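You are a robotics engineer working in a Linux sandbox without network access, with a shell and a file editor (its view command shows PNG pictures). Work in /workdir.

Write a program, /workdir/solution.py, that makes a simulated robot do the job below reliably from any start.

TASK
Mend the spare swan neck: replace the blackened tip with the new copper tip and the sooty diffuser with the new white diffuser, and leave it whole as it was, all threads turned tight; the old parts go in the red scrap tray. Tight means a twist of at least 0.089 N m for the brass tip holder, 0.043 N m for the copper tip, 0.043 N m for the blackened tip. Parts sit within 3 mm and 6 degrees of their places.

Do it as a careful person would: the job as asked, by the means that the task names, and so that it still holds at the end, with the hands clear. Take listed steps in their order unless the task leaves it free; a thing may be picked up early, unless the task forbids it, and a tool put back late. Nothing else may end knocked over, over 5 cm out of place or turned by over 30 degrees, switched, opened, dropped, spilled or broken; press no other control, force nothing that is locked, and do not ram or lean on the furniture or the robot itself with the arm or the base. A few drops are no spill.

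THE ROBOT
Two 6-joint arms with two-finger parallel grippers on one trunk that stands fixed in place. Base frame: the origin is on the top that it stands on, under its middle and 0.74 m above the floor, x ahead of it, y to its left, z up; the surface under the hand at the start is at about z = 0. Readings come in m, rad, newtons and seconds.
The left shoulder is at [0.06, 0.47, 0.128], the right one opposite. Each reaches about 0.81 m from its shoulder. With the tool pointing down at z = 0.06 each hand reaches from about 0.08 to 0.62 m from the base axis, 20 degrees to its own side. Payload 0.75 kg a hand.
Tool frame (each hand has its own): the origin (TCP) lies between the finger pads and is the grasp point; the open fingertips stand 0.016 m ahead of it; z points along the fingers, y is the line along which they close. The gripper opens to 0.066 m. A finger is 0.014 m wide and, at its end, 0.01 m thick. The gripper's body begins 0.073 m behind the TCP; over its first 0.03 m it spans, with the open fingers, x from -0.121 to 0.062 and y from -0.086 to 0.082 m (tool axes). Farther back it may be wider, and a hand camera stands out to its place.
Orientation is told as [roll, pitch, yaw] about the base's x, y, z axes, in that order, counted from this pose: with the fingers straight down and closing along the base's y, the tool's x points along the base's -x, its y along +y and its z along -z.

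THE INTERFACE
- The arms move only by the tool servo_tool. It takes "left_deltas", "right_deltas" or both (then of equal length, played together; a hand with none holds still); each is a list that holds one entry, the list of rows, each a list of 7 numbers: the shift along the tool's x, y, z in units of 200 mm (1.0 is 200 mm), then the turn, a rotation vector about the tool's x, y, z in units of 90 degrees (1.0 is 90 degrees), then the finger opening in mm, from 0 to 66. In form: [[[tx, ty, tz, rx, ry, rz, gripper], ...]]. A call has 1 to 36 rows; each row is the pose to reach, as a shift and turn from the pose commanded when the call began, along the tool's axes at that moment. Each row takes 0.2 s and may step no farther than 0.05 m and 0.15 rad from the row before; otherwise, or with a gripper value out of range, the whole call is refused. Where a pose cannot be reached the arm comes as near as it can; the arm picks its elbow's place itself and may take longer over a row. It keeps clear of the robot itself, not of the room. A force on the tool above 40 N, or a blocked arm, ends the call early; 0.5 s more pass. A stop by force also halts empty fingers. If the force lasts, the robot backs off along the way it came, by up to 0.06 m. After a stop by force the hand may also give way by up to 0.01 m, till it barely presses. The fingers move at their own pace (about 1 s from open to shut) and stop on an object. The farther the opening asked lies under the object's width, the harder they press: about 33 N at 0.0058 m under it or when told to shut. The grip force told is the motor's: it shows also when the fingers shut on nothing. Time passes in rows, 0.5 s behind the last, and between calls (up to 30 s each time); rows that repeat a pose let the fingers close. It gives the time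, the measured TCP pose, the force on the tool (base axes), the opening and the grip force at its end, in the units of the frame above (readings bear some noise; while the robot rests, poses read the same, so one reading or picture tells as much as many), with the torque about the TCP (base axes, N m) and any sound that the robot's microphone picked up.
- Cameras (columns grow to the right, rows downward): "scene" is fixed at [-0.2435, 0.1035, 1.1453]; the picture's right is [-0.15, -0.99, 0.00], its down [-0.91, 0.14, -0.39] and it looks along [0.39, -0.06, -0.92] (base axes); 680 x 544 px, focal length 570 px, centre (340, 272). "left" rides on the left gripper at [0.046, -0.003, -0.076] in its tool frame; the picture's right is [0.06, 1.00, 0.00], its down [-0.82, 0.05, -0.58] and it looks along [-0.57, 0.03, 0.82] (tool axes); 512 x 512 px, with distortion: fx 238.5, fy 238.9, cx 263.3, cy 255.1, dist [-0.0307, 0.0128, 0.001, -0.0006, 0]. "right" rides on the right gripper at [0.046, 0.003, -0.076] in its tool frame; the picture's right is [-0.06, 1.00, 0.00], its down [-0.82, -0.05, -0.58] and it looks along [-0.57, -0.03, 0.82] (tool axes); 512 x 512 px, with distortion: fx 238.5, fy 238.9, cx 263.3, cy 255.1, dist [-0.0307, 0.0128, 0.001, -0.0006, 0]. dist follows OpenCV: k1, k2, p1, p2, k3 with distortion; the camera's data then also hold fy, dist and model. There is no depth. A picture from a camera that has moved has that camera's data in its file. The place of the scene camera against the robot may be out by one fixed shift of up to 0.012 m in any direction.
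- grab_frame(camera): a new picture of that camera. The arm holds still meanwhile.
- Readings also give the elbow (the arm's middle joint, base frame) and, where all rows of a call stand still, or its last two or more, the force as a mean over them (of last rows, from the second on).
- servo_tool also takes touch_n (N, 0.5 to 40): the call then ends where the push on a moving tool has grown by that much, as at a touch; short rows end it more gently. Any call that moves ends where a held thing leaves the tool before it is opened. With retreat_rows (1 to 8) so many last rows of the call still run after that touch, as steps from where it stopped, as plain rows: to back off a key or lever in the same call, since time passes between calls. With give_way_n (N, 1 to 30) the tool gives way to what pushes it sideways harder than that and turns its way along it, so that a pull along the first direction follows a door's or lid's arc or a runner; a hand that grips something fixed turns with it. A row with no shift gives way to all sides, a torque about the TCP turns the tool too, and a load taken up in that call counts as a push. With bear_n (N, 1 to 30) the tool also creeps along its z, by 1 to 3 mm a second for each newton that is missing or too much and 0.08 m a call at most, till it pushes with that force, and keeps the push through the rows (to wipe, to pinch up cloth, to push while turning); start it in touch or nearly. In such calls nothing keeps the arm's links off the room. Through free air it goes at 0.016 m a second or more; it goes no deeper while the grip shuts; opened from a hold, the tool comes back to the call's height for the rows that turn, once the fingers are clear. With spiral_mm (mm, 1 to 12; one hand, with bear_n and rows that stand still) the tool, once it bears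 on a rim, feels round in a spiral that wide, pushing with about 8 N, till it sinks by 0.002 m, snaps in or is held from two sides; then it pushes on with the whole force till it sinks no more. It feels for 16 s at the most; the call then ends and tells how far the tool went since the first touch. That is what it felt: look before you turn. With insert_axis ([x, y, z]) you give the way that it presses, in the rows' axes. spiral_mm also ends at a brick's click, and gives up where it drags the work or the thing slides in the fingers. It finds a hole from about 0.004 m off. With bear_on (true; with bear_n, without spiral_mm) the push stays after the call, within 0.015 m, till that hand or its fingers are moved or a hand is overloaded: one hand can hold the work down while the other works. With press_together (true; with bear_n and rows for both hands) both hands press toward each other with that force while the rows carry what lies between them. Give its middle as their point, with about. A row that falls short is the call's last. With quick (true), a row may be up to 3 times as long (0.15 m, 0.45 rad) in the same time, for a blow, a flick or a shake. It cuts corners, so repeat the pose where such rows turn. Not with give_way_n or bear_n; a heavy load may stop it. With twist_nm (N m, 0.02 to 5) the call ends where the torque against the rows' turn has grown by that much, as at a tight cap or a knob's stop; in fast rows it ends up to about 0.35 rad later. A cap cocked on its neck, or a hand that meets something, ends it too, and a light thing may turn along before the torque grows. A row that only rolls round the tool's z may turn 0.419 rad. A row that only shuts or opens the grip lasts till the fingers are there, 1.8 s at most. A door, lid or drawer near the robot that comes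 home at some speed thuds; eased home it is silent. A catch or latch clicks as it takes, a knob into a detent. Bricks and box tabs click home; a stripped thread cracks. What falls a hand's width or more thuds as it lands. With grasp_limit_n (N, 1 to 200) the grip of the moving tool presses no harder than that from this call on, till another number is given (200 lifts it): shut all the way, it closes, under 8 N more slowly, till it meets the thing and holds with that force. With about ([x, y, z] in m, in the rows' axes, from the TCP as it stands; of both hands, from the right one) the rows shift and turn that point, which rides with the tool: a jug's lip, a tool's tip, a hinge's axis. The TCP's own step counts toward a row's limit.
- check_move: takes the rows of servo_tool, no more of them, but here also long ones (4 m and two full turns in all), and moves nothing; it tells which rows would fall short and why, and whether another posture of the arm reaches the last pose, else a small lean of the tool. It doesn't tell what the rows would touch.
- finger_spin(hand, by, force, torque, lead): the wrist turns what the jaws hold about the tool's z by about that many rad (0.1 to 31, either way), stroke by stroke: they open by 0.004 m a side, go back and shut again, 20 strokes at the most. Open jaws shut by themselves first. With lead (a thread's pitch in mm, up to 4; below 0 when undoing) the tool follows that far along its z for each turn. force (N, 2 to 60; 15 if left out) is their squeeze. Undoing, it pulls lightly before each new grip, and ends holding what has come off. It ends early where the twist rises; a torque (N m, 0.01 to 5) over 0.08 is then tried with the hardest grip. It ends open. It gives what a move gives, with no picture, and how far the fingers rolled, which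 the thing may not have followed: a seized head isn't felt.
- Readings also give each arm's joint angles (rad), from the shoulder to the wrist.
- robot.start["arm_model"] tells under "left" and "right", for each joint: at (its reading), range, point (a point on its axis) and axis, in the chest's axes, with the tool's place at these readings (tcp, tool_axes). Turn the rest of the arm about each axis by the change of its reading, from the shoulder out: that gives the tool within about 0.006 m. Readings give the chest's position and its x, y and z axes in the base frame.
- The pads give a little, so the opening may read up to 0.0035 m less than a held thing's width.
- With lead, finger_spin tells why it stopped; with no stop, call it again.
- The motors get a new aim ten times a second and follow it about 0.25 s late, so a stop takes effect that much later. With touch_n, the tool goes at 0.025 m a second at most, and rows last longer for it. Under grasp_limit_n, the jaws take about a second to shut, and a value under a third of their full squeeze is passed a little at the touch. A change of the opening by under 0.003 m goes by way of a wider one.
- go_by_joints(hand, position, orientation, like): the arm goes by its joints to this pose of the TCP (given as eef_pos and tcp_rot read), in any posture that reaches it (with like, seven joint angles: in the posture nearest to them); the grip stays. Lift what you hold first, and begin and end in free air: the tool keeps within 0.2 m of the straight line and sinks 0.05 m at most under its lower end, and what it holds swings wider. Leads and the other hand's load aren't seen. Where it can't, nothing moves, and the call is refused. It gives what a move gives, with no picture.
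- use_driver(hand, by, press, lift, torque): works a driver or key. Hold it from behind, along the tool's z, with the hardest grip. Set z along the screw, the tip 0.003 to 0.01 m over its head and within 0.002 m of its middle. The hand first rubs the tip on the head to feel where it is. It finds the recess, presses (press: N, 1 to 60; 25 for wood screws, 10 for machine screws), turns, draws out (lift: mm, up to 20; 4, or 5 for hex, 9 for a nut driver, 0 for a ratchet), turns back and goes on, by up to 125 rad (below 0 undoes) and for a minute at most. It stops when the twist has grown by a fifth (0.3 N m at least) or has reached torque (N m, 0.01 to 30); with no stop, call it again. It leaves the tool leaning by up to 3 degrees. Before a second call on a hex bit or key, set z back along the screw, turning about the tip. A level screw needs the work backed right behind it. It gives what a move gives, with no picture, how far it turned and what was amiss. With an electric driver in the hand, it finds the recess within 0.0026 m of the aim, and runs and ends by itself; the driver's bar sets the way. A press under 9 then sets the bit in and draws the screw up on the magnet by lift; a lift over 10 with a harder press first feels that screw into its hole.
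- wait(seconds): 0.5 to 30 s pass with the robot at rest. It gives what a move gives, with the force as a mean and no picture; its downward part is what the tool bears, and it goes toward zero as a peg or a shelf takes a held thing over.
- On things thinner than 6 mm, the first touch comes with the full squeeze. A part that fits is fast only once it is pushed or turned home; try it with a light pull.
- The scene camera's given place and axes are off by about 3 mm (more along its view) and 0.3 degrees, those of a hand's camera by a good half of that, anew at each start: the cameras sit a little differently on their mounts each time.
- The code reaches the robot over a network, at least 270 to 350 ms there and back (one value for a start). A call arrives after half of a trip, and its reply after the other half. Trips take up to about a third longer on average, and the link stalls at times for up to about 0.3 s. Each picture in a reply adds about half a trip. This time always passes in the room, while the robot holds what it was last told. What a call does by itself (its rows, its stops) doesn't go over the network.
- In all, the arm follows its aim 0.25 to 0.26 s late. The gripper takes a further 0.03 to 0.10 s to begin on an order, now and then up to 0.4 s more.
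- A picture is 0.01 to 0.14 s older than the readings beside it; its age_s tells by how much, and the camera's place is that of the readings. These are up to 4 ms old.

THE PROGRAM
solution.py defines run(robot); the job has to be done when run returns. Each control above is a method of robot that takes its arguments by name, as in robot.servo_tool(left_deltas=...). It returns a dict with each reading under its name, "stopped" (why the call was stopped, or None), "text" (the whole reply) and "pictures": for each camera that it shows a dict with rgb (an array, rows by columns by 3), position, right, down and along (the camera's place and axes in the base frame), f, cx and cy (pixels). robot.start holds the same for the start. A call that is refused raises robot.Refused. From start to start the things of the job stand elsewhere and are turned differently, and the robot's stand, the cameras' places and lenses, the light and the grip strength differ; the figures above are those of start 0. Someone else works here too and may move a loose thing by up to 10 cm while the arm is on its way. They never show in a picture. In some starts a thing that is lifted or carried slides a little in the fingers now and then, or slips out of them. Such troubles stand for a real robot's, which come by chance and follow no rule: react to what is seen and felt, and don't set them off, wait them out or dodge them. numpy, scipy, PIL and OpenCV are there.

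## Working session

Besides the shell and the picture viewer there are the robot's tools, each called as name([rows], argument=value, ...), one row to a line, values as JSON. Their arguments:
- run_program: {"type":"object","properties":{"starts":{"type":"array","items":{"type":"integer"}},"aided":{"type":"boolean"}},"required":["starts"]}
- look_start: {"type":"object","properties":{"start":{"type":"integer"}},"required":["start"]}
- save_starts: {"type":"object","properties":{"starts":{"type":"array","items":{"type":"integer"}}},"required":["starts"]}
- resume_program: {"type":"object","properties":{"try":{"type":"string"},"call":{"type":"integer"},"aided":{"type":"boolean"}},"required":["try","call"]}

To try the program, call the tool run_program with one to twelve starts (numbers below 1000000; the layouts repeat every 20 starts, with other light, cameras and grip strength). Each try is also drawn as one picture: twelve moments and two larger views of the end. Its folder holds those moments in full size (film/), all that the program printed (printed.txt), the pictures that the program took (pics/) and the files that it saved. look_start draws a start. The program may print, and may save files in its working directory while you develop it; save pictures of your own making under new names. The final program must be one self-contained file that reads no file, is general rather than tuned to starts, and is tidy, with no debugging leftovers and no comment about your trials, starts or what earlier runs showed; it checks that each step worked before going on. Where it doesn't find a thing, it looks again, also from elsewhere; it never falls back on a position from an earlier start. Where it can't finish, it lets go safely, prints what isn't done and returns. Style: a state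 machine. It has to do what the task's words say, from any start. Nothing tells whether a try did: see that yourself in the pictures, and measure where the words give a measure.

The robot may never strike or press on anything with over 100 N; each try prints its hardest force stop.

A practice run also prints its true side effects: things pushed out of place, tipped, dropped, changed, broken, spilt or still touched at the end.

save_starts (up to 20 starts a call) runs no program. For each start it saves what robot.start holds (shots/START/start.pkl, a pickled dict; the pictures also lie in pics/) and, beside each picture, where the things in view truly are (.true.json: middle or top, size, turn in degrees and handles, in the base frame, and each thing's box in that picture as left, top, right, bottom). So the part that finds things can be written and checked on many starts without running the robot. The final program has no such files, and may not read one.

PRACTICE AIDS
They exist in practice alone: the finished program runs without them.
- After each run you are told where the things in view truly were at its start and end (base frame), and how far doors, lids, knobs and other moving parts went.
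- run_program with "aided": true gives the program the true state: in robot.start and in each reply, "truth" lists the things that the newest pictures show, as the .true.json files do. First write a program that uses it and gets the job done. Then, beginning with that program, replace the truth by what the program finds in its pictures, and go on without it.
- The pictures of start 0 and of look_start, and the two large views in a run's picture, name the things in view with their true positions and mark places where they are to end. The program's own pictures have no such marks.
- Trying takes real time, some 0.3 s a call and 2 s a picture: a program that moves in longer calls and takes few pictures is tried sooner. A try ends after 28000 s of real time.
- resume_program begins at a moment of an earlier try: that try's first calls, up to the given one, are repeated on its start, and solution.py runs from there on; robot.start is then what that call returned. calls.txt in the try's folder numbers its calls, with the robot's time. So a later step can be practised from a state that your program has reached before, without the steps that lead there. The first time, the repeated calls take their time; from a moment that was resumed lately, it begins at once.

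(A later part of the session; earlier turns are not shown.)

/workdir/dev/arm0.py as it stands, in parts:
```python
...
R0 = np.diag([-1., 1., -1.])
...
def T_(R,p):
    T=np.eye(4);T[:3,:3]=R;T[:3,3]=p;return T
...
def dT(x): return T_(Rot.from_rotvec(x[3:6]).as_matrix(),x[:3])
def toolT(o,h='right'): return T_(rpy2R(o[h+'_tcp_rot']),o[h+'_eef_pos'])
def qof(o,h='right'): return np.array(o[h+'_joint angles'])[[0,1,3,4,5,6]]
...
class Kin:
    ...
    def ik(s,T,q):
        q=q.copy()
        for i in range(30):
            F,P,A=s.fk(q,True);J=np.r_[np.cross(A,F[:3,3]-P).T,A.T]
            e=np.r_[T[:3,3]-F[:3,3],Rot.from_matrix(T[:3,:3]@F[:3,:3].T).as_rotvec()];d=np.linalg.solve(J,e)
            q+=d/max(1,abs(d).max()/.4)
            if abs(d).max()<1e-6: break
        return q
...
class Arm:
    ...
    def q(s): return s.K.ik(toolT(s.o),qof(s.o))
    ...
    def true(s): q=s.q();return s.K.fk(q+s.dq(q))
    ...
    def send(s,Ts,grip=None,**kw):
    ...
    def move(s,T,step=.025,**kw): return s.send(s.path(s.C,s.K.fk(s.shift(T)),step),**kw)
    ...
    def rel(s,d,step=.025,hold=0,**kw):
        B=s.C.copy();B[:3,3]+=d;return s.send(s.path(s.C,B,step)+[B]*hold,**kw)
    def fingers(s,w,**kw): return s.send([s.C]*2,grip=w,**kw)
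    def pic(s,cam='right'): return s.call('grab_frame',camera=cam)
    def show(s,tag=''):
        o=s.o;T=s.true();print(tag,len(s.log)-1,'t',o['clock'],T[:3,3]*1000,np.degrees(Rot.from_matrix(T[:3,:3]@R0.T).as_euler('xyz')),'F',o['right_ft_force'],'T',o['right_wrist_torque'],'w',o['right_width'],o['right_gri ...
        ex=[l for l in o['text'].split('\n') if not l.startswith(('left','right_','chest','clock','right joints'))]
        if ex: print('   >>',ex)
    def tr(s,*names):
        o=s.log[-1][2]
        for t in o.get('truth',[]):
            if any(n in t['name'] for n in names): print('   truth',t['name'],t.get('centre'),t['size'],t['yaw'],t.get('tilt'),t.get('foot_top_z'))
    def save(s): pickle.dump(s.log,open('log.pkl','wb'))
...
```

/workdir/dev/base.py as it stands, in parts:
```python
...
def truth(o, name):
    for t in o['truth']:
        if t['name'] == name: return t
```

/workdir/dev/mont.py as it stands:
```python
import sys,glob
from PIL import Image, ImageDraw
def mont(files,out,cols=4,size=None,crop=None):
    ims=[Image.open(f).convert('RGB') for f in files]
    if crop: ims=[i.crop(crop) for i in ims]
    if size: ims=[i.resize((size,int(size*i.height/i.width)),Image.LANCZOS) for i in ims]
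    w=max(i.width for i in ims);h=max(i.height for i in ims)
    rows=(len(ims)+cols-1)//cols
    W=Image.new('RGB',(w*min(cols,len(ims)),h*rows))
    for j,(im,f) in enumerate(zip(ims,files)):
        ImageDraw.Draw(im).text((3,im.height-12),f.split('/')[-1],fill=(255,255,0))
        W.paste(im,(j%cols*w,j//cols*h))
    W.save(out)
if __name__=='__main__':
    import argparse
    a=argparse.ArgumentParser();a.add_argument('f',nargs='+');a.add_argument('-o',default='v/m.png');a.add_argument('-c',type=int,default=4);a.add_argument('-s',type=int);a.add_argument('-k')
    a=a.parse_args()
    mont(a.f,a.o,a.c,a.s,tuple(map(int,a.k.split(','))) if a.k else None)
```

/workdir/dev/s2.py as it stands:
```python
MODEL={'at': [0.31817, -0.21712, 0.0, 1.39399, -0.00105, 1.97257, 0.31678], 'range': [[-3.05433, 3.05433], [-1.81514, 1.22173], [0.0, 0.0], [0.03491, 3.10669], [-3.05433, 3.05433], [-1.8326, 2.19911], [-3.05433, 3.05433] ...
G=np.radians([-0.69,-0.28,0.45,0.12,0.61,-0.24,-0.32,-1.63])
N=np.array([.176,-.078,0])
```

```bash
cd /workdir; tail -3 runs/013_start2/calls.txt; cat >> dev/arm0.py <<'EOF'
def _truth(s,name):
    for n,kw,o in s.log[::-1]:
        for t in o.get('truth',[]):
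            if name in t['name']: return np.array(t.get('centre',t.get('top')),float)
Arm.truth=_truth
def Tl(p,lean=0,q6=0):
    az=np.arctan2(p[1]+.47,p[0]-.06)
    return T_(Rot.from_euler('ZYZ',[az,-lean,-q6]).as_matrix()@R0,np.array(p,float))
EOF
cat dev/arm0.py dev/s2.py - > solution.py <<'EOF'
def run(robot):
    a=Arm(robot,MODEL,G)
    a.rel([0,0,.03],step=.01);a.rollto(0,rate=.4);a.pic()
    p=a.true()[:3,3]
    a.move(Tl([p[0],p[1],.24]));a.show('up')
    a.move(Tl([.137,.12,.2],.4));a.show('over');a.pic();a.pic('scene')
    a.move(Tl([.137,.14,.06],.4),step=.015);a.show('low');a.pic()
    a.move(Tl([.137,.14,.015],.4),step=.005,touch_n=3);a.show('touch');a.pic();a.tr('black');a.pic('scene');a.pic('left')
    a.fingers(25);a.show('open');a.pic();a.tr('black')
    a.move(Tl([.137,.12,.2],.4));a.pic();a.tr('black')
    n=a.truth('brass')
    a.move(Tl([n[0],n[1],.24]));a.pic();a.tr('brass')
    a.move(Tl([n[0],n[1],.19],0,0),step=.01);a.pic();a.rollto(2.36,rate=.4)
    z=.166
    a.go(Tl([n[0],n[1],z],0,2.36),n=3);a.pic()
    for k in range(10):
        a.fingers(0);a.show('grip')
        z0=a.true()[2,3]
        a.roll(-4.712,rate=.3);a.show('rolled');a.yw('brass')
        if k>=5:
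          z1=a.true()[2,3];a.rel([0,0,.01],step=.002,touch_n=3);a.show('pull');a.yw('brass')
          print('rise',(z1-z0)*1000,(a.true()[2,3]-z1)*1000)
          if not a.o['stopped']: break
        a.fingers(30);a.roll(4.712,rate=.4)
    a.save()
EOF
```

```text
160 299.5 s grab_frame
161 301.8 s servo_tool
162 302.1 s grab_frame
```

resume_program(try="013_start2", call=162, aided=true)

```text
start 2: the program ran to its end; ended at 400 s after 55 calls; force stops 0; side effects: none; picture: runs/014_start2/film.png
truly, at the start (base frame, m): swan neck holder middle [0.197, -0.062, 0.075], turned -143.0 degrees; white diffuser middle [0.168, -0.227, 0.028], turned -92.0 degrees; copper tip middle [0.087, -0.198, 0.015], turned -148.0 degrees; nickel gas shroud middle [0.176, -0.078, 0.154], turned -143.0 degrees; blackened tip middle [0.176, -0.078, 0.179], turned -143.0 degrees; red scrap tray top [0.137, 0.149, 0.004], turned -69.0 degrees; spares board middle [0.167, -0.255, 0.013], turned -92.0 degrees; neck leaflet middle [0.449, -0.071, 0.133], turned -101.0 degrees
truly, at the end (base frame, m): swan neck holder middle [0.168, -0.084, 0.075], turned -117.0 degrees; white diffuser middle [0.168, -0.227, 0.028], turned -92.0 degrees; brass tip holder middle [0.156, -0.108, 0.157], turned -142.0 degrees; copper tip middle [0.087, -0.198, 0.015], turned -148.0 degrees; nickel gas shroud middle [0.294, -0.268, 0.042], turned -145.0 degrees; blackened tip middle [0.133, 0.142, 0.009], turned 178.0 degrees; sooty diffuser middle [0.156, -0.108, 0.136], turned -117.0 degrees; red scrap tray top [0.137, 0.149, 0.004], turned -70.0 degrees; spares board middle [0.167, -0.255, 0.013], turned -92.0 degrees; red scrap tray middle [0.137, 0.149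, 0.014], turned -70.0 degrees; neck leaflet middle [0.449, -0.071, 0.133], turned -101.0 degrees
26] -171.0 0 [0.144, 0.17]
  go [-0.3 -0.   0.3  0.2 -0.2  0.1]
grip 26 t 337.1 [168.3 -76.3 165.7] [  0.5   0.2 -60.6] F [2.6, -0.4, 6.5] T [-0.06, 0.02, -0.04] w 0.0154 33.3 None
rolled 27 t 339.7 [156.1 -81.4 164.9] [ 0.5  1.9 52.7] F [-5.5, -5.8, -1.8] T [0.07, -0.03, -0.01] w 0.0002 22.9 stopped in row 9 (right hand): the held thing left the tool; the commanded pose is now the measured one
   >> ['stopped in row 9 (right hand): the held thing left the tool; the commanded pose is now the measured one']
  roll 22.9 Tz -0.01 w 0.0002 ['stopped in row 9 (right hand): the held thing left the tool; the commanded pose is now the measured one'] [('brass', [0.166, -0.071, 0.159], -175.0, 1)]
grip 31 t 346.6 [162.6 -76.  168.5] [  -1.     0.4 -100. ] F [2.2, 11.5, -1.7] T [0.19, -0.08, 0.05] w 0.0001 25.7 None
rolled 32 t 350.7 [158.9 -86.7 170.4] [  1.9  -0.9 169. ] F [-3.6, -17.2, 11.0] T [0.04, 0.08, -0.1] w 0.0001 25.4 None
  roll -93.8 Tz -0.1 w 0.0001 [] [('brass', [0.168, -0.072, 0.166], -159.0, 6)]
grip 36 t 359.1 [161.7 -81.  169.3] [  -0.9   -0.7 -100.2] F [0.1, 0.2, 2.1] T [-0.07, 0.06, 0.01] w 0.0001 26.0 None
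rolled 37 t 363.1 [160.8 -81.4 168.9] [  0.8  -1.2 169.2] F [-1.2, 0.7, 1.1] T [-0.05, -0.03, -0.02] w 0.0001 25.3 None
  roll -94.3 Tz -0.02 w 0.0001 [] [('brass', [0.156, -0.106, 0.157], -141.0, 0)]
grip 41 t 370.3 [160.7 -81.  170.4] [  -1.2   -0.4 -100.2] F [0.5, -0.5, 0.0] T [0.01, -0.02, -0.01] w 0.0 26.2 None
rolled 42 t 374.4 [160.5 -81.5 169.6] [  0.7  -1.1 169. ] F [-0.1, -1.8, 0.5] T [-0.02, 0.03, -0.02] w 0.0 25.7 None
  roll -93.9 Tz -0.02 w 0.0 [] [('brass', [0.156, -0.108, 0.157], -142.0, 0)]
grip 46 t 381.4 [161.5 -81.3 169.5] [  -0.8   -0.7 -100.2] F [0.7, -0.1, 1.0] T [-0.08, 0.01, -0.02] w 0.0 25.8 None
rolled 47 t 385.5 [160.7 -81.6 169. ] [  0.8  -1.1 169.4] F [-0.1, -0.2, 0.8] T [-0.06, -0.02, 0.0] w 0.0 25.8 None
  roll -94.4 Tz 0.0 w 0.0 [] [('brass', [0.156, -0.108, 0.157], -142.0, 0)]
grip 51 t 393.1 [161.3 -80.6 170.3] [ -0.9  -0.6 -99.9] F [-0.1, 0.3, 0.4] T [-0.06, 0.04, 0.0] w 0.0 25.3 None
rolled 52 t 397.2 [160.6 -82.  168.3] [  0.8  -1.1 169. ] F [-0.3, -1.6, 0.4] T [0.09, -0.03, -0.02] w 0.0 25.7 None
  roll -93.9 Tz -0.02 w 0.0 [] [('brass', [0.156, -0.108, 0.157], -142.0, 0)]
pull 54 t 399.6 [160.4 -82.1 175.5] [  1.2  -1.1 169.4] F [-1.0, -2.7, -1.7] T [0.08, -0.04, -0.03] w 0.0 25.8 None
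  roll -94.4 Tz -0.03 w 0.0 [] [('brass', [0.156, -0.108, 0.157], -142.0, 0)]
rise -2.004981884435486 7.226019867508038
```

```bash
cd /workdir; head -24 runs/014_start2/printed.txt; ls runs/014_start2/pics/*.png | tr '\n' ' '; python3 dev/mont.py $(ls runs/014_start2/pics/*.png | head -16) -c 4 -s 400 -o v/m.png
```

```text
up 4 t 306.2 [174.8 -79.  242.6] [ 0.  -0.7 73.2] F [-1.2, -2.1, -2.0] T [0.09, -0.01, 0.03] w 0.0081 33.0 None
over 5 t 308.9 [137.1 116.2 205.7] [ -0.1 -22.4  82.1] F [-0.9, -5.2, -1.7] T [-0.12, 0.04, -0.01] w 0.0081 32.8 None
low 8 t 312.9 [139.5 143.3  66.2] [  0.  -23.6  82.7] F [0.0, 1.2, 1.1] T [-0.1, -0.02, 0.01] w 0.0081 33.3 None
touch 10 t 316.5 [137.3 139.3  27.2] [ -0.1 -23.2  83.2] F [0.0, -3.8, 0.0] T [0.1, 0.05, 0.0] w 0.0083 33.6 stopped in row 11 (right hand): the force on the tool changed by as much as was asked; the commanded pose now lies on the row's line, as far along as the tool got
   >> ["stopped in row 11 (right hand): the force on the tool changed by as much as was asked; the commanded pose now lies on the row's line, as far along as the tool got"]
   truth blackened tip [0.132, 0.148, 0.019] [0.01, 0.01, 0.03] -168.0 23 [0.003, 0.036]
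open 14 t 319.5 [137.1 139.4  29. ] [ -0.1 -22.8  83.1] F [0.5, -5.4, -0.6] T [0.13, -0.04, 0.03] w 0.0254 0.0 None
   truth blackened tip [0.133, 0.142, 0.009] [0.01, 0.01, 0.03] 178.0 90 [0.004, 0.014]
   truth blackened tip [0.133, 0.142, 0.009] [0.01, 0.01, 0.03] 178.0 90 [0.004, 0.014]
   truth brass tip holder [0.168, -0.077, 0.157] [0.015, 0.017, 0.026] -171.0 0 [0.144, 0.17]
  go [-0.3 -0.   0.3  0.2 -0.2  0.1]
grip 26 t 337.1 [168.3 -76.3 165.7] [  0.5   0.2 -60.6] F [2.6, -0.4, 6.5] T [-0.06, 0.02, -0.04] w 0.0154 33.3 None
rolled 27 t 339.7 [156.1 -81.4 164.9] [ 0.5  1.9 52.7] F [-5.5, -5.8, -1.8] T [0.07, -0.03, -0.01] w 0.0002 22.9 stopped in row 9 (right hand): the held thing left the tool; the commanded pose is now the measured one
   >> ['stopped in row 9 (right hand): the held thing left the tool; the commanded pose is now the measured one']
  roll 22.9 Tz -0.01 w 0.0002 ['stopped in row 9 (right hand): the held thing left the tool; the commanded pose is now the measured one'] [('brass', [0.166, -0.071, 0.159], -175.0, 1)]
grip 31 t 346.6 [162.6 -76.  168.5] [  -1.     0.4 -100. ] F [2.2, 11.5, -1.7] T [0.19, -0.08, 0.05] w 0.0001 25.7 None
rolled 32 t 350.7 [158.9 -86.7 170.4] [  1.9  -0.9 169. ] F [-3.6, -17.2, 11.0] T [0.04, 0.08, -0.1] w 0.0001 25.4 None
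  roll -93.8 Tz -0.1 w 0.0001 [] [('brass', [0.168, -0.072, 0.166], -159.0, 6)]
grip 36 t 359.1 [161.7 -81.  169.3] [  -0.9   -0.7 -100.2] F [0.1, 0.2, 2.1] T [-0.07, 0.06, 0.01] w 0.0001 26.0 None
rolled 37 t 363.1 [160.8 -81.4 168.9] [  0.8  -1.2 169.2] F [-1.2, 0.7, 1.1] T [-0.05, -0.03, -0.02] w 0.0001 25.3 None
  roll -94.3 Tz -0.02 w 0.0001 [] [('brass', [0.156, -0.106, 0.157], -141.0, 0)]
grip 41 t 370.3 [160.7 -81.  170.4] [  -1.2   -0.4 -100.2] F [0.5, -0.5, 0.0] T [0.01, -0.02, -0.01] w 0.0 26.2 None
rolled 42 t 374.4 [160.5 -81.5 169.6] [  0.7  -1.1 169. ] F [-0.1, -1.8, 0.5] T [-0.02, 0.03, -0.02] w 0.0 25.7 None
  roll -93.9 Tz -0.02 w 0.0 [] [('brass', [0.156, -0.108, 0.157], -142.0, 0)]
runs/014_start2/pics/203_right.png runs/014_start2/pics/206_right.png runs/014_start2/pics/209_right.png runs/014_start2/pics/210_scene.png runs/014_start2/pics/212_right.png runs/014_start2/pics/214_right.png runs/014_start2/pics/215_scene.png runs/014_start2/pics/216_left.png runs/014_start2/pics/218_right.png runs/014_start2/pics/220_right.png runs/014_start2/pics/222_right.png runs/014_start2/pics/224_right.png runs/014_start2/pics/229_right.png runs/014_start2/pics/232_right.png runs/014_start2/pics/237_right.png runs/014_start2/pics/243_right.png runs/014_start2/pics/249_right.png runs/014_start2/pics/254_right.png runs/014_start2/pics/260_right.png runs/014_start2/pics/262_right.png 
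```

View /workdir/v/m.png

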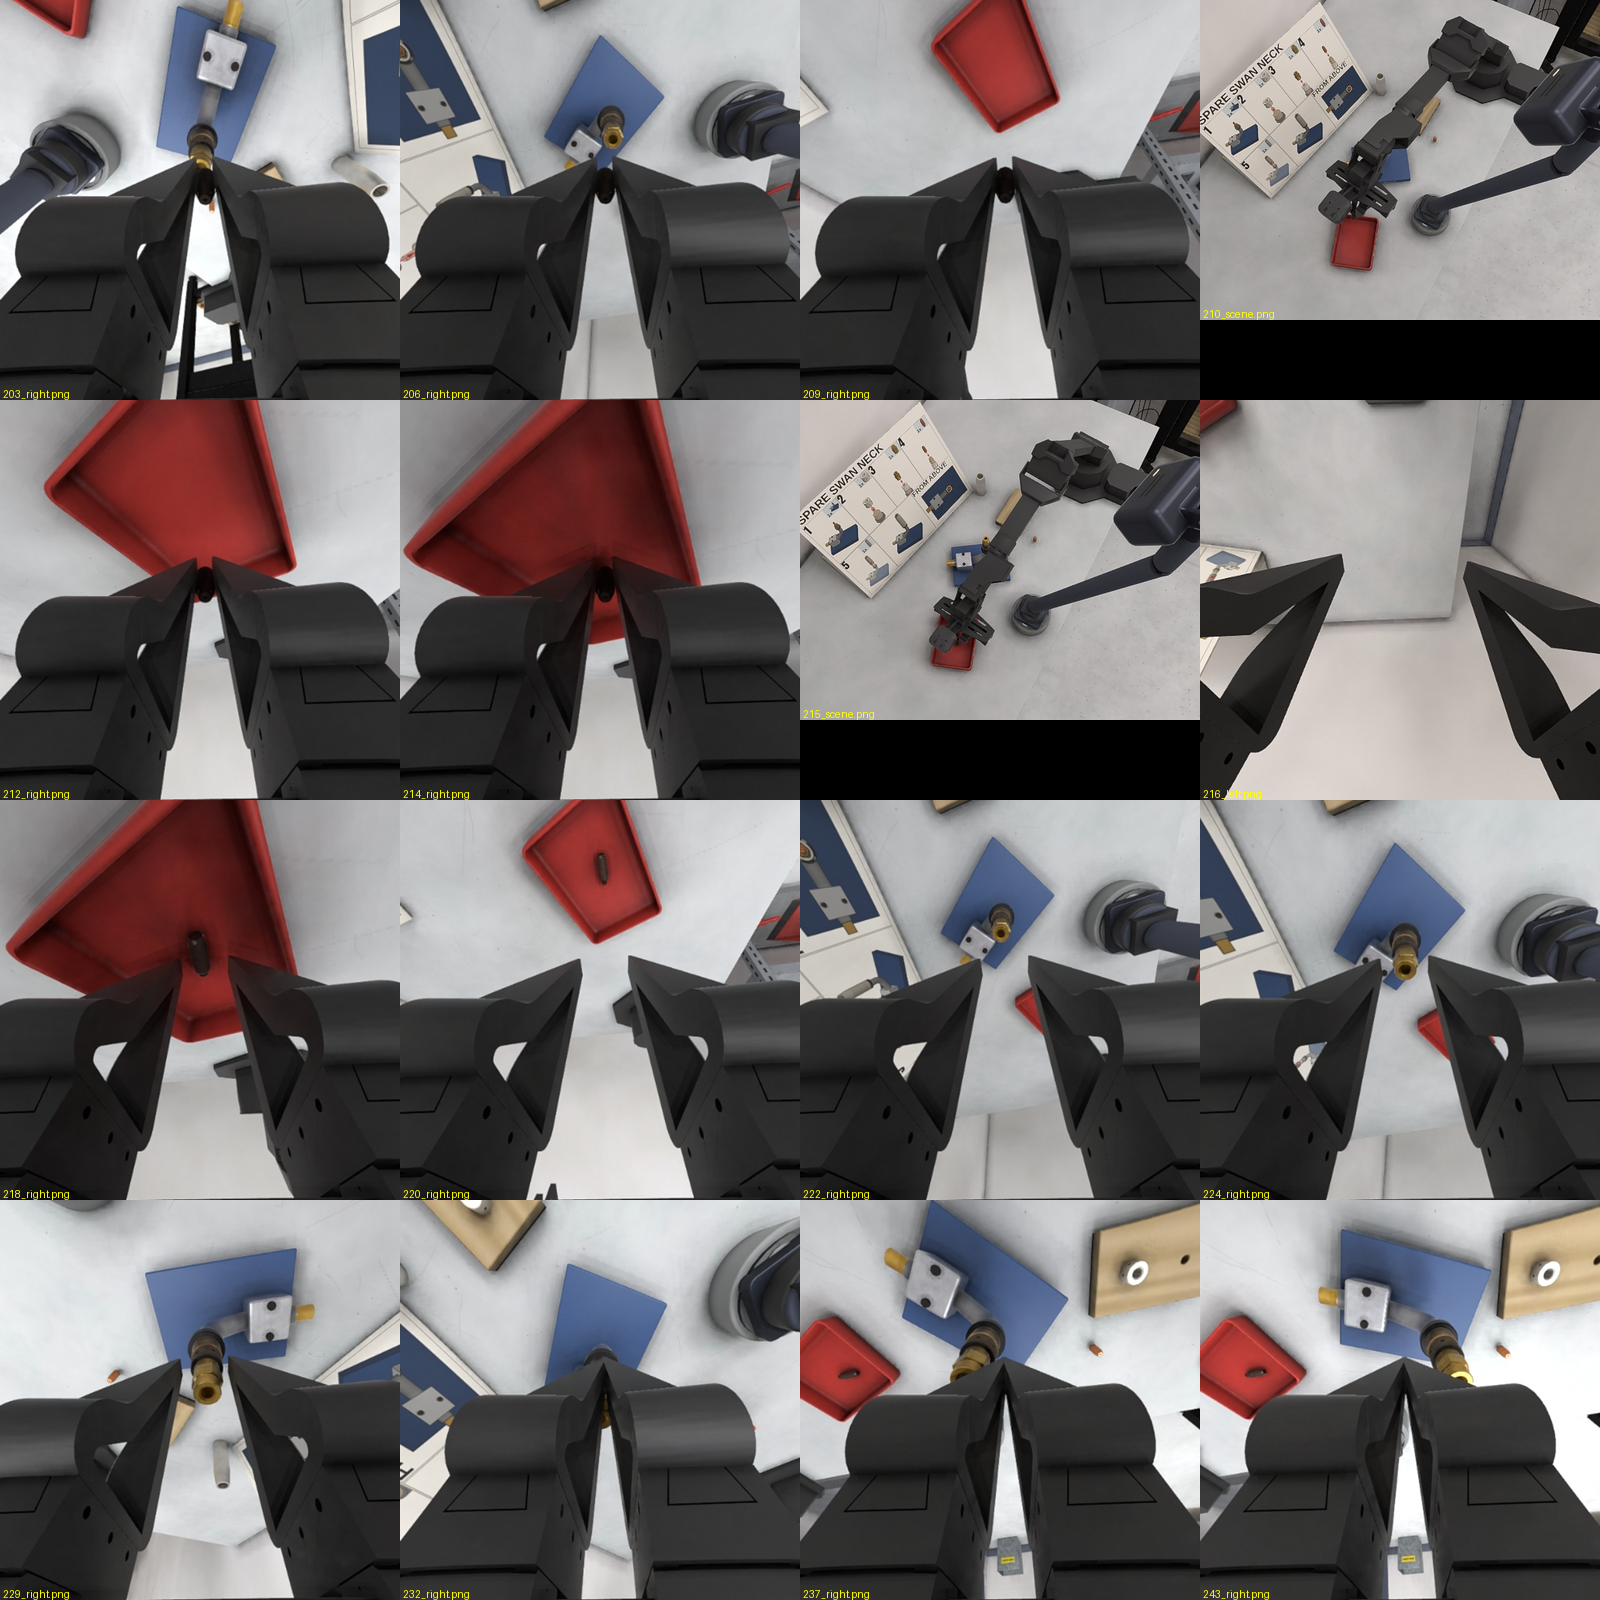

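```bash
cd /workdir; cat >> dev/arm0.py <<'EOF'
def _tyaw(s,name):
    for n,kw,o in s.log[::-1]:
        for t in o.get('truth',[]):
            if name in t['name']: return np.radians(t['yaw'])
Arm.tyaw=_tyaw
def flatq6(p,hexyaw,near):
    az=np.arctan2(p[1]+.47,p[0]-.06);q=az+np.pi/2-hexyaw;s=np.pi/3
    return q+np.round((near-q)/s)*s
def _still(s,n=5):
    o=s.send([s.C]*n);return o['right_wrist_torque'][2]
Arm.still=_still
def _e6(s): return (s.q()-s.K.ik(s.C,s.q()))[5]*1000
Arm.e6=_e6
EOF
cat dev/arm0.py dev/s2.py - > solution.py <<'EOF'
def run(robot):
    a=Arm(robot,MODEL,G);a.pic()
    n=N;a.fingers(30)
    q6=flatq6(n,np.radians(-143),0)
    a.move(Tl([n[0],n[1],.24],0,q6));a.move(Tl([n[0],n[1],.17],0,q6),step=.01)
    a.go(Tl([n[0],n[1],.167],0,q6),n=3);a.pic();print('T0',a.still(),a.e6())
    a.fingers(0);a.show('grip');print('T0',a.still(),a.e6());a.yw('brass')
    for k in range(2):
        a.roll(.35,rate=.015,twist_nm=.08 if k==0 else .02);a.show('tight');print('T',a.still(),a.e6());a.yw('brass')
    a.fingers(30);a.yw('brass')
    a.move(Tl([n[0],n[1],.187],0,0));a.rollto(2.36,rate=.4)
    a.go(Tl([n[0],n[1],.188],0,2.36),n=3,way=(0,0,1))
    for k in range(10):
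        a.fingers(0);a.show('grip')
        z0=a.true()[2,3]
        a.roll(-4.712,rate=.3);a.show('rolled');a.yw('brass','black')
        if k>=6:
          z1=a.true()[2,3];C=a.C;a.rel([0,0,.01],step=.002,touch_n=3);a.show('pull');a.yw('black')
          print('rise',(z1-z0)*1000,(a.true()[2,3]-z1)*1000)
          if not a.o['stopped']: break
          a.send([C])
        a.fingers(30);a.roll(4.712,rate=.4)
    a.save()
EOF
```

```text
(no output)
```

resume_program(try="008_start2", call=40, aided=true)

```text
start 2: the program ran to its end; ended at 182 s after 61 calls; force stops 0; side effects: tn old tip is still touched; picture: runs/015_start2/film.png
truly, at the start (base frame, m): swan neck holder middle [0.197, -0.062, 0.075], turned -143.0 degrees; white diffuser middle [0.168, -0.227, 0.028], turned -92.0 degrees; copper tip middle [0.087, -0.198, 0.015], turned -148.0 degrees; nickel gas shroud middle [0.176, -0.078, 0.154], turned -143.0 degrees; blackened tip middle [0.176, -0.078, 0.179], turned -143.0 degrees; red scrap tray top [0.137, 0.149, 0.004], turned -69.0 degrees; spares board middle [0.167, -0.255, 0.013], turned -92.0 degrees; neck leaflet middle [0.449, -0.071, 0.133], turned -101.0 degrees
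truly, at the end (base frame, m): swan neck holder middle [0.196, -0.062, 0.075], turned -142.0 degrees; white diffuser middle [0.168, -0.227, 0.028], turned -92.0 degrees; brass tip holder middle [0.173, -0.079, 0.169], turned -49.0 degrees; copper tip middle [0.087, -0.198, 0.015], turned -148.0 degrees; nickel gas shroud middle [0.294, -0.268, 0.042], turned -145.0 degrees; blackened tip middle [0.173, -0.08, 0.191], turned -49.0 degrees; sooty diffuser middle [0.175, -0.078, 0.136], turned -142.0 degrees; red scrap tray top [0.137, 0.149, 0.004], turned -69.0 degrees; spares board middle [0.167, -0.255, 0.013], turned -92.0 degrees; neck leaflet middle [0.449, -0.071, 0.133], turned -101.0 degrees; red scrap tray middle [0.137, 0.149, 0.014], turned -69.0 degrees
[] [('brass', [0.175, -0.078, 0.158], 127.0, 0), ('black', [0.175, -0.078, 0.18], 127.0, 0)]
grip 32 t 118.1 [175.5 -78.3 192.3] [  0.3   0.4 -61.5] F [2.1, 1.7, 0.6] T [0.02, -0.01, -0.02] w 0.0082 33.5 None
rolled 33 t 122.2 [177.  -78.7 193.4] [  -0.4    0.5 -152.4] F [2.5, 4.5, 0.2] T [-0.18, -0.04, -0.03] w 0.0083 33.3 None
  roll -134.0 Tz -0.03 w 0.0083 [] [('brass', [0.175, -0.078, 0.159], 39.0, 0), ('black', [0.175, -0.078, 0.181], 39.0, 0)]
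grip 37 t 129.5 [175.3 -77.6 193.4] [  0.6   0.7 -61.5] F [1.6, 5.3, 0.4] T [-0.07, 0.04, 0.04] w 0.0085 33.3 None
rolled 38 t 133.7 [177.7 -78.4 194.2] [  -0.6    0.8 -152.3] F [3.9, 5.4, 0.4] T [-0.17, 0.03, -0.04] w 0.0085 33.1 None
  roll -134.2 Tz -0.04 w 0.0085 [] [('brass', [0.175, -0.078, 0.16], -50.0, 0), ('black', [0.175, -0.078, 0.182], -50.0, 0)]
grip 42 t 141.1 [175.3 -78.1 195.4] [  0.7   0.7 -61.7] F [1.6, 2.0, -0.2] T [-0.09, 0.02, -0.02] w 0.0084 33.1 None
rolled 43 t 145.1 [177.  -78.7 196.2] [  -0.9    0.8 -152.6] F [2.9, 4.6, -1.1] T [-0.16, 0.03, 0.03] w 0.0084 33.0 None
  roll -133.9 Tz 0.03 w 0.0084 [] [('brass', [0.175, -0.078, 0.161], -139.0, 0), ('black', [0.175, -0.078, 0.183], -139.0, 0)]
grip 47 t 152.5 [175.1 -77.4 196.9] [  0.9   1.1 -61.8] F [0.5, 3.1, 0.2] T [-0.02, 0.0, 0.01] w 0.0082 33.1 None
rolled 48 t 156.6 [177.5 -78.4 197.5] [  -1.     1.1 -152.6] F [2.7, 3.0, 0.2] T [-0.25, 0.01, 0.0] w 0.0082 32.6 None
  roll -133.9 Tz 0.0 w 0.0082 [] [('brass', [0.175, -0.078, 0.162], 132.0, 0), ('black', [0.175, -0.078, 0.184], 132.0, 0)]
grip 52 t 163.6 [175.4 -78.3 197.7] [  1.    0.9 -61.5] F [0.6, 1.9, 0.0] T [-0.03, 0.02, 0.04] w 0.0087 32.5 None
rolled 53 t 167.6 [176.3 -79.5 198.1] [  -0.8    0.8 -152.3] F [1.4, -0.7, 0.0] T [-0.05, -0.04, 0.0] w 0.0087 32.8 None
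  roll -134.0 Tz 0.0 w 0.0087 [] [('brass', [0.174, -0.078, 0.162], 41.0, 2), ('black', [0.174, -0.079, 0.184], 41.0, 2)]
grip 57 t 174.7 [174.4 -78.7 197.5] [  0.8   0.9 -61.5] F [0.2, 0.3, -1.0] T [0.01, 0.0, -0.01] w 0.0083 32.6 None
rolled 58 t 178.8 [176.4 -79.4 197.8] [  -0.9    0.9 -152.6] F [1.4, 0.9, 0.2] T [-0.08, -0.04, -0.02] w 0.0083 32.8 None
  roll -133.8 Tz -0.02 w 0.0083 [] [('brass', [0.175, -0.078, 0.162], -49.0, 1), ('black', [0.175, -0.079, 0.184], -49.0, 1)]
pull 60 t 181.5 [175.1 -80.3 203.9] [  -0.5    0.5 -151.8] F [0.1, -1.9, -2.0] T [0.09, -0.03, 0.03] w 0.0083 33.6 None
  roll -134.5 Tz 0.03 w 0.0083 [] [('black', [0.173, -0.08, 0.191], -49.0, 1)]
rise 0.2949089440644481 6.115472965803226
```

```bash
cd /workdir; cut -c1-210 runs/015_start2/printed.txt | grep -v '>>' | head -40
```

```text
  go [-0.1 -0.   0.7 -0.1  0.   0. ]
T0 -0.01 1.6260530212984654
grip 10 t 79.2 [177.5 -78.6 167.1] [-0.   0.3 66.7] F [1.2, -1.7, 5.3] T [-0.04, -0.12, 0.03] w 0.0139 33.1 None
T0 0.0 0.7755056713389524
  roll 6.8 Tz 0.0 w 0.0139 [] [('brass', [0.176, -0.078, 0.157], -143.0, 0)]
tight 13 t 83.4 [177.5 -78.6 167.1] [-0.   0.3 64.9] F [0.5, 1.2, 2.8] T [-0.01, 0.14, -0.05] w 0.0139 33.2 stopped in row 4 (right hand): the torque grew by the amount asked; the commanded pose is now the meas
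T -0.01 1.1102230246251565e-13
  roll 8.5 Tz -0.01 w 0.0139 [] [('brass', [0.176, -0.078, 0.157], -145.0, 0)]
tight 16 t 87.3 [177.5 -78.6 167.1] [-0.   0.2 64.4] F [0.3, 0.8, 0.5] T [-0.09, 0.05, -0.02] w 0.0139 33.1 stopped in row 3 (right hand): the torque grew by the amount asked; the commanded pose is now the meas
T -0.07 -2.9983020742240516
  roll 8.9 Tz -0.07 w 0.0139 [] [('brass', [0.176, -0.078, 0.157], -145.0, 0)]
  roll 8.6 Tz -0.02 w 0.0297 [] [('brass', [0.176, -0.078, 0.157], -145.0, 0)]
  go [-0.2 -0.8  0.   0.2  0.2 -0.1]
grip 27 t 106.0 [176.2 -78.1 188.9] [ -0.    0.5 -61.9] F [2.2, 4.5, -4.7] T [0.01, -0.1, -0.01] w 0.0082 33.3 None
rolled 28 t 110.1 [177.  -78.6 189.8] [  -0.2    0.3 -152.9] F [3.1, 4.6, -0.8] T [-0.02, -0.07, -0.04] w 0.0082 33.1 None
  roll -133.5 Tz -0.04 w 0.0082 [] [('brass', [0.175, -0.078, 0.158], 127.0, 0), ('black', [0.175, -0.078, 0.18], 127.0, 0)]
grip 32 t 118.1 [175.5 -78.3 192.3] [  0.3   0.4 -61.5] F [2.1, 1.7, 0.6] T [0.02, -0.01, -0.02] w 0.0082 33.5 None
rolled 33 t 122.2 [177.  -78.7 193.4] [  -0.4    0.5 -152.4] F [2.5, 4.5, 0.2] T [-0.18, -0.04, -0.03] w 0.0083 33.3 None
  roll -134.0 Tz -0.03 w 0.0083 [] [('brass', [0.175, -0.078, 0.159], 39.0, 0), ('black', [0.175, -0.078, 0.181], 39.0, 0)]
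grip 37 t 129.5 [175.3 -77.6 193.4] [  0.6   0.7 -61.5] F [1.6, 5.3, 0.4] T [-0.07, 0.04, 0.04] w 0.0085 33.3 None
rolled 38 t 133.7 [177.7 -78.4 194.2] [  -0.6    0.8 -152.3] F [3.9, 5.4, 0.4] T [-0.17, 0.03, -0.04] w 0.0085 33.1 None
  roll -134.2 Tz -0.04 w 0.0085 [] [('brass', [0.175, -0.078, 0.16], -50.0, 0), ('black', [0.175, -0.078, 0.182], -50.0, 0)]
grip 42 t 141.1 [175.3 -78.1 195.4] [  0.7   0.7 -61.7] F [1.6, 2.0, -0.2] T [-0.09, 0.02, -0.02] w 0.0084 33.1 None
rolled 43 t 145.1 [177.  -78.7 196.2] [  -0.9    0.8 -152.6] F [2.9, 4.6, -1.1] T [-0.16, 0.03, 0.03] w 0.0084 33.0 None
  roll -133.9 Tz 0.03 w 0.0084 [] [('brass', [0.175, -0.078, 0.161], -139.0, 0), ('black', [0.175, -0.078, 0.183], -139.0, 0)]
grip 47 t 152.5 [175.1 -77.4 196.9] [  0.9   1.1 -61.8] F [0.5, 3.1, 0.2] T [-0.02, 0.0, 0.01] w 0.0082 33.1 None
rolled 48 t 156.6 [177.5 -78.4 197.5] [  -1.     1.1 -152.6] F [2.7, 3.0, 0.2] T [-0.25, 0.01, 0.0] w 0.0082 32.6 None
  roll -133.9 Tz 0.0 w 0.0082 [] [('brass', [0.175, -0.078, 0.162], 132.0, 0), ('black', [0.175, -0.078, 0.184], 132.0, 0)]
grip 52 t 163.6 [175.4 -78.3 197.7] [  1.    0.9 -61.5] F [0.6, 1.9, 0.0] T [-0.03, 0.02, 0.04] w 0.0087 32.5 None
rolled 53 t 167.6 [176.3 -79.5 198.1] [  -0.8    0.8 -152.3] F [1.4, -0.7, 0.0] T [-0.05, -0.04, 0.0] w 0.0087 32.8 None
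  roll -134.0 Tz 0.0 w 0.0087 [] [('brass', [0.174, -0.078, 0.162], 41.0, 2), ('black', [0.174, -0.079, 0.184], 41.0, 2)]
grip 57 t 174.7 [174.4 -78.7 197.5] [  0.8   0.9 -61.5] F [0.2, 0.3, -1.0] T [0.01, 0.0, -0.01] w 0.0083 32.6 None
rolled 58 t 178.8 [176.4 -79.4 197.8] [  -0.9    0.9 -152.6] F [1.4, 0.9, 0.2] T [-0.08, -0.04, -0.02] w 0.0083 32.8 None
  roll -133.8 Tz -0.02 w 0.0083 [] [('brass', [0.175, -0.078, 0.162], -49.0, 1), ('black', [0.175, -0.079, 0.184], -49.0, 1)]
pull 60 t 181.5 [175.1 -80.3 203.9] [  -0.5    0.5 -151.8] F [0.1, -1.9, -2.0] T [0.09, -0.03, 0.03] w 0.0083 33.6 None
  roll -134.5 Tz 0.03 w 0.0083 [] [('black', [0.173, -0.08, 0.191], -49.0, 1)]
rise 0.2949089440644481 6.115472965803226
```

```bash
cd /workdir; cut -c1-200 runs/011_start2/printed.txt | grep -v '>>' | head -50; cat > dev/t11.py <<'EOF'
import sys
exec(open('/workdir/dev/arm0.py').read());exec(open('/workdir/dev/s2.py').read())
log=pickle.load(open(f'/workdir/runs/{sys.argv[1]}/log.pkl','rb'))
K=Kin(MODEL);C=None
np.set_printoptions(precision=2,suppress=True,linewidth=200)
for i,(n,kw,o) in enumerate(log):
    if 'right_eef_pos' not in o: 
        print('      ',[(t['name'][:5],t['yaw']) for t in o.get('truth',[]) if t['name'][:5] in('brass','black','coppe')]);continue
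    if C is None: C=toolT(o)
    if n=='servo_tool':
        r=np.array(kw['right_deltas'][0][-1]);C=C@dT(np.r_[r[:3]*.2,r[3:6]*np.pi/2])
    if o['stopped']: C=toolT(o)
    q=K.ik(toolT(o),qof(o));qc=K.ik(C,q)
    print(i,len(kw.get('right_deltas',[[]])[0]),o['right_width'],'q6 %.1f e6 %.1f'%(np.degrees(q[5]),(q-qc)[5]*1000),'Tz',o['right_wrist_torque'][2])
EOF
python3 dev/t11.py 011_start2
```

```text
  go [ 0.7 -0.  -0.5 -0.2  0.1 -0.4]
grip 6 t 93.1 [177.6 -78.  167.3] [-0.2  0.1 66.5] F [0.2, -0.8, 7.9] T [-0.08, 0.0, 0.04] w 0.0138 32.9 None
  roll 10.0 Tz 0.02 w 0.0138 [] [('brass', [0.176, -0.078, 0.157], -146.0, 0), ('black', [0.176, -0.078, 0.179], -146.0, 0)]
  roll 13.5 Tz 0.05 w 0.0138 [] [('brass', [0.176, -0.078, 0.157], -149.0, 0), ('black', [0.176, -0.078, 0.179], -149.0, 0)]
  roll 16.6 Tz 0.09 w 0.0138 [] [('brass', [0.176, -0.078, 0.157], -152.0, 0), ('black', [0.176, -0.078, 0.179], -152.0, 0)]
  roll 19.8 Tz 0.13 w 0.0138 [] [('brass', [0.176, -0.078, 0.157], -155.0, 0), ('black', [0.176, -0.078, 0.179], -155.0, 0)]
  roll 23.1 Tz 0.18 w 0.0139 [] [('brass', [0.176, -0.078, 0.157], -157.0, 0), ('black', [0.176, -0.078, 0.179], -157.0, 0)]
  roll 26.6 Tz 0.18 w 0.0139 [] [('brass', [0.176, -0.078, 0.157], -159.0, 0), ('black', [0.176, -0.078, 0.179], -159.0, 0)]
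  roll 29.5 Tz 0.26 w 0.0138 [] [('brass', [0.176, -0.078, 0.157], -161.0, 0), ('black', [0.176, -0.078, 0.179], -161.0, 0)]
  roll 33.3 Tz 0.25 w 0.014 [] [('brass', [0.176, -0.078, 0.157], -163.0, 0), ('black', [0.176, -0.078, 0.179], -163.0, 0)]
  roll 36.8 Tz 0.26 w 0.0143 [] [('brass', [0.176, -0.078, 0.157], -164.0, 0), ('black', [0.176, -0.078, 0.179], -164.0, 0)]
  roll 39.9 Tz 0.25 w 0.0147 [] [('brass', [0.176, -0.078, 0.157], -164.0, 0), ('black', [0.176, -0.078, 0.179], -164.0, 0)]
  roll 43.5 Tz 0.28 w 0.0146 [] [('brass', [0.176, -0.078, 0.157], -165.0, 0), ('black', [0.176, -0.078, 0.179], -165.0, 0)]
  roll 47.3 Tz 0.24 w 0.015 [] [('brass', [0.176, -0.078, 0.157], -166.0, 0), ('black', [0.176, -0.078, 0.179], -166.0, 0)]
  go [-0.   0.1  0.1  0.  -0.  -0.1]
  roll 6.9 Tz 0.0 w 0.0085 [] [('brass', [0.176, -0.078, 0.157], -166.0, 0), ('black', [0.176, -0.078, 0.179], -166.0, 0)]
  roll 3.8 Tz -0.06 w 0.0085 [] [('brass', [0.176, -0.078, 0.157], -166.0, 0), ('black', [0.176, -0.078, 0.179], -164.0, 0)]
  roll 0.7 Tz -0.05 w 0.0085 [] [('brass', [0.176, -0.078, 0.157], -166.0, 0), ('black', [0.176, -0.078, 0.179], -161.0, 0)]
  roll -2.8 Tz -0.03 w 0.0085 [] [('brass', [0.176, -0.078, 0.157], -166.0, 0), ('black', [0.176, -0.078, 0.179], -158.0, 0)]
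  roll -6.3 Tz -0.02 w 0.0085 [] [('brass', [0.176, -0.078, 0.157], -165.0, 0), ('black', [0.176, -0.078, 0.179], -155.0, 0)]
  roll -9.8 Tz -0.05 w 0.0085 [] [('brass', [0.176, -0.078, 0.157], -165.0, 0), ('black', [0.176, -0.078, 0.179], -152.0, 0)]
  roll -13.0 Tz -0.07 w 0.0085 [] [('brass', [0.176, -0.078, 0.157], -165.0, 0), ('black', [0.176, -0.078, 0.179], -149.0, 0)]
  roll -16.8 Tz -0.05 w 0.0085 [] [('brass', [0.176, -0.078, 0.157], -165.0, 0), ('black', [0.176, -0.078, 0.179], -145.0, 0)]
  roll -20.3 Tz -0.05 w 0.0085 [] [('brass', [0.176, -0.078, 0.157], -165.0, 0), ('black', [0.176, -0.078, 0.179], -141.0, 0)]
0 0 0.0251 q6 0.2 e6 -0.0 Tz -0.01
1 2 0.0303 q6 0.1 e6 -1.0 Tz 0.01
2 3 0.0303 q6 6.3 e6 -7.8 Tz 0.02
3 9 0.0303 q6 6.9 e6 -5.4 Tz -0.01
4 9 0.0303 q6 6.6 e6 -6.6 Tz 0.01
5 9 0.0303 q6 7.0 e6 -1.8 Tz 0.03
6 2 0.0138 q6 7.1 e6 0.2 Tz 0.04
7 12 0.0138 q6 10.0 e6 -9.4 Tz 0.02
       [('brass', -146.0), ('coppe', -148.0), ('black', -146.0)]
9 12 0.0138 q6 13.4 e6 -9.0 Tz 0.05
       [('brass', -149.0), ('coppe', -148.0), ('black', -149.0)]
11 12 0.0138 q6 16.5 e6 -15.2 Tz 0.09
       [('brass', -152.0), ('coppe', -148.0), ('black', -152.0)]
13 12 0.0138 q6 19.7 e6 -19.6 Tz 0.13
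       [('brass', -155.0), ('coppe', -148.0), ('black', -155.0)]
15 12 0.0139 q6 23.1 e6 -20.3 Tz 0.18
       [('brass', -157.0), ('coppe', -148.0), ('black', -157.0)]
17 12 0.0139 q6 26.6 e6 -19.2 Tz 0.18
       [('brass', -159.0), ('coppe', -148.0), ('black', -159.0)]
19 12 0.0138 q6 29.4 e6 -30.1 Tz 0.26
       [('brass', -161.0), ('coppe', -148.0), ('black', -161.0)]
21 12 0.014 q6 33.2 e6 -23.8 Tz 0.25
       [('brass', -163.0), ('coppe', -148.0), ('black', -163.0)]
23 12 0.0143 q6 36.8 e6 -20.4 Tz 0.26
       [('brass', -164.0), ('coppe', -148.0), ('black', -164.0)]
25 12 0.0147 q6 39.9 e6 -27.3 Tz 0.25
       [('brass', -164.0), ('coppe', -148.0), ('black', -164.0)]
27 12 0.0146 q6 43.5 e6 -24.3 Tz 0.28
       [('brass', -165.0), ('coppe', -148.0), ('black', -165.0)]
29 12 0.015 q6 47.2 e6 -19.2 Tz 0.24
       [('brass', -166.0), ('coppe', -148.0), ('black', -166.0)]
31 2 0.0301 q6 47.4 e6 -17.0 Tz 0.0
32 6 0.0301 q6 8.3 e6 10.5 Tz 0.02
33 9 0.0301 q6 5.6 e6 -8.1 Tz -0.01
34 9 0.0301 q6 6.9 e6 -5.4 Tz -0.01
35 2 0.0085 q6 6.9 e6 -5.0 Tz 0.0
       [('brass', -166.0), ('coppe', -148.0), ('black', -166.0)]
37 12 0.0085 q6 3.8 e6 1.2 Tz -0.06
       [('brass', -166.0), ('coppe', -148.0), ('black', -164.0)]
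39 12 0.0085 q6 0.7 e6 7.2 Tz -0.05
       [('brass', -166.0), ('coppe', -148.0), ('black', -161.0)]
41 12 0.0085 q6 -2.8 e6 5.3 Tz -0.03
       [('brass', -166.0), ('coppe', -148.0), ('black', -158.0)]
43 12 0.0085 q6 -6.3 e6 4.3 Tz -0.02
       [('brass', -165.0), ('coppe', -148.0), ('black', -155.0)]
45 12 0.0085 q6 -9.8 e6 3.5 Tz -0.05
       [('brass', -165.0), ('coppe', -148.0), ('black', -152.0)]
47 12 0.0085 q6 -13.1 e6 6.6 Tz -0.07
       [('brass', -165.0), ('coppe', -148.0), ('black', -149.0)]
49 12 0.0085 q6 -16.8 e6 0.8 Tz -0.05
       [('brass', -165.0), ('coppe', -148.0), ('black', -145.0)]
51 12 0.0085 q6 -20.3 e6 -0.4 Tz -0.05
       [('brass', -165.0), ('coppe', -148.0), ('black', -141.0)]
```

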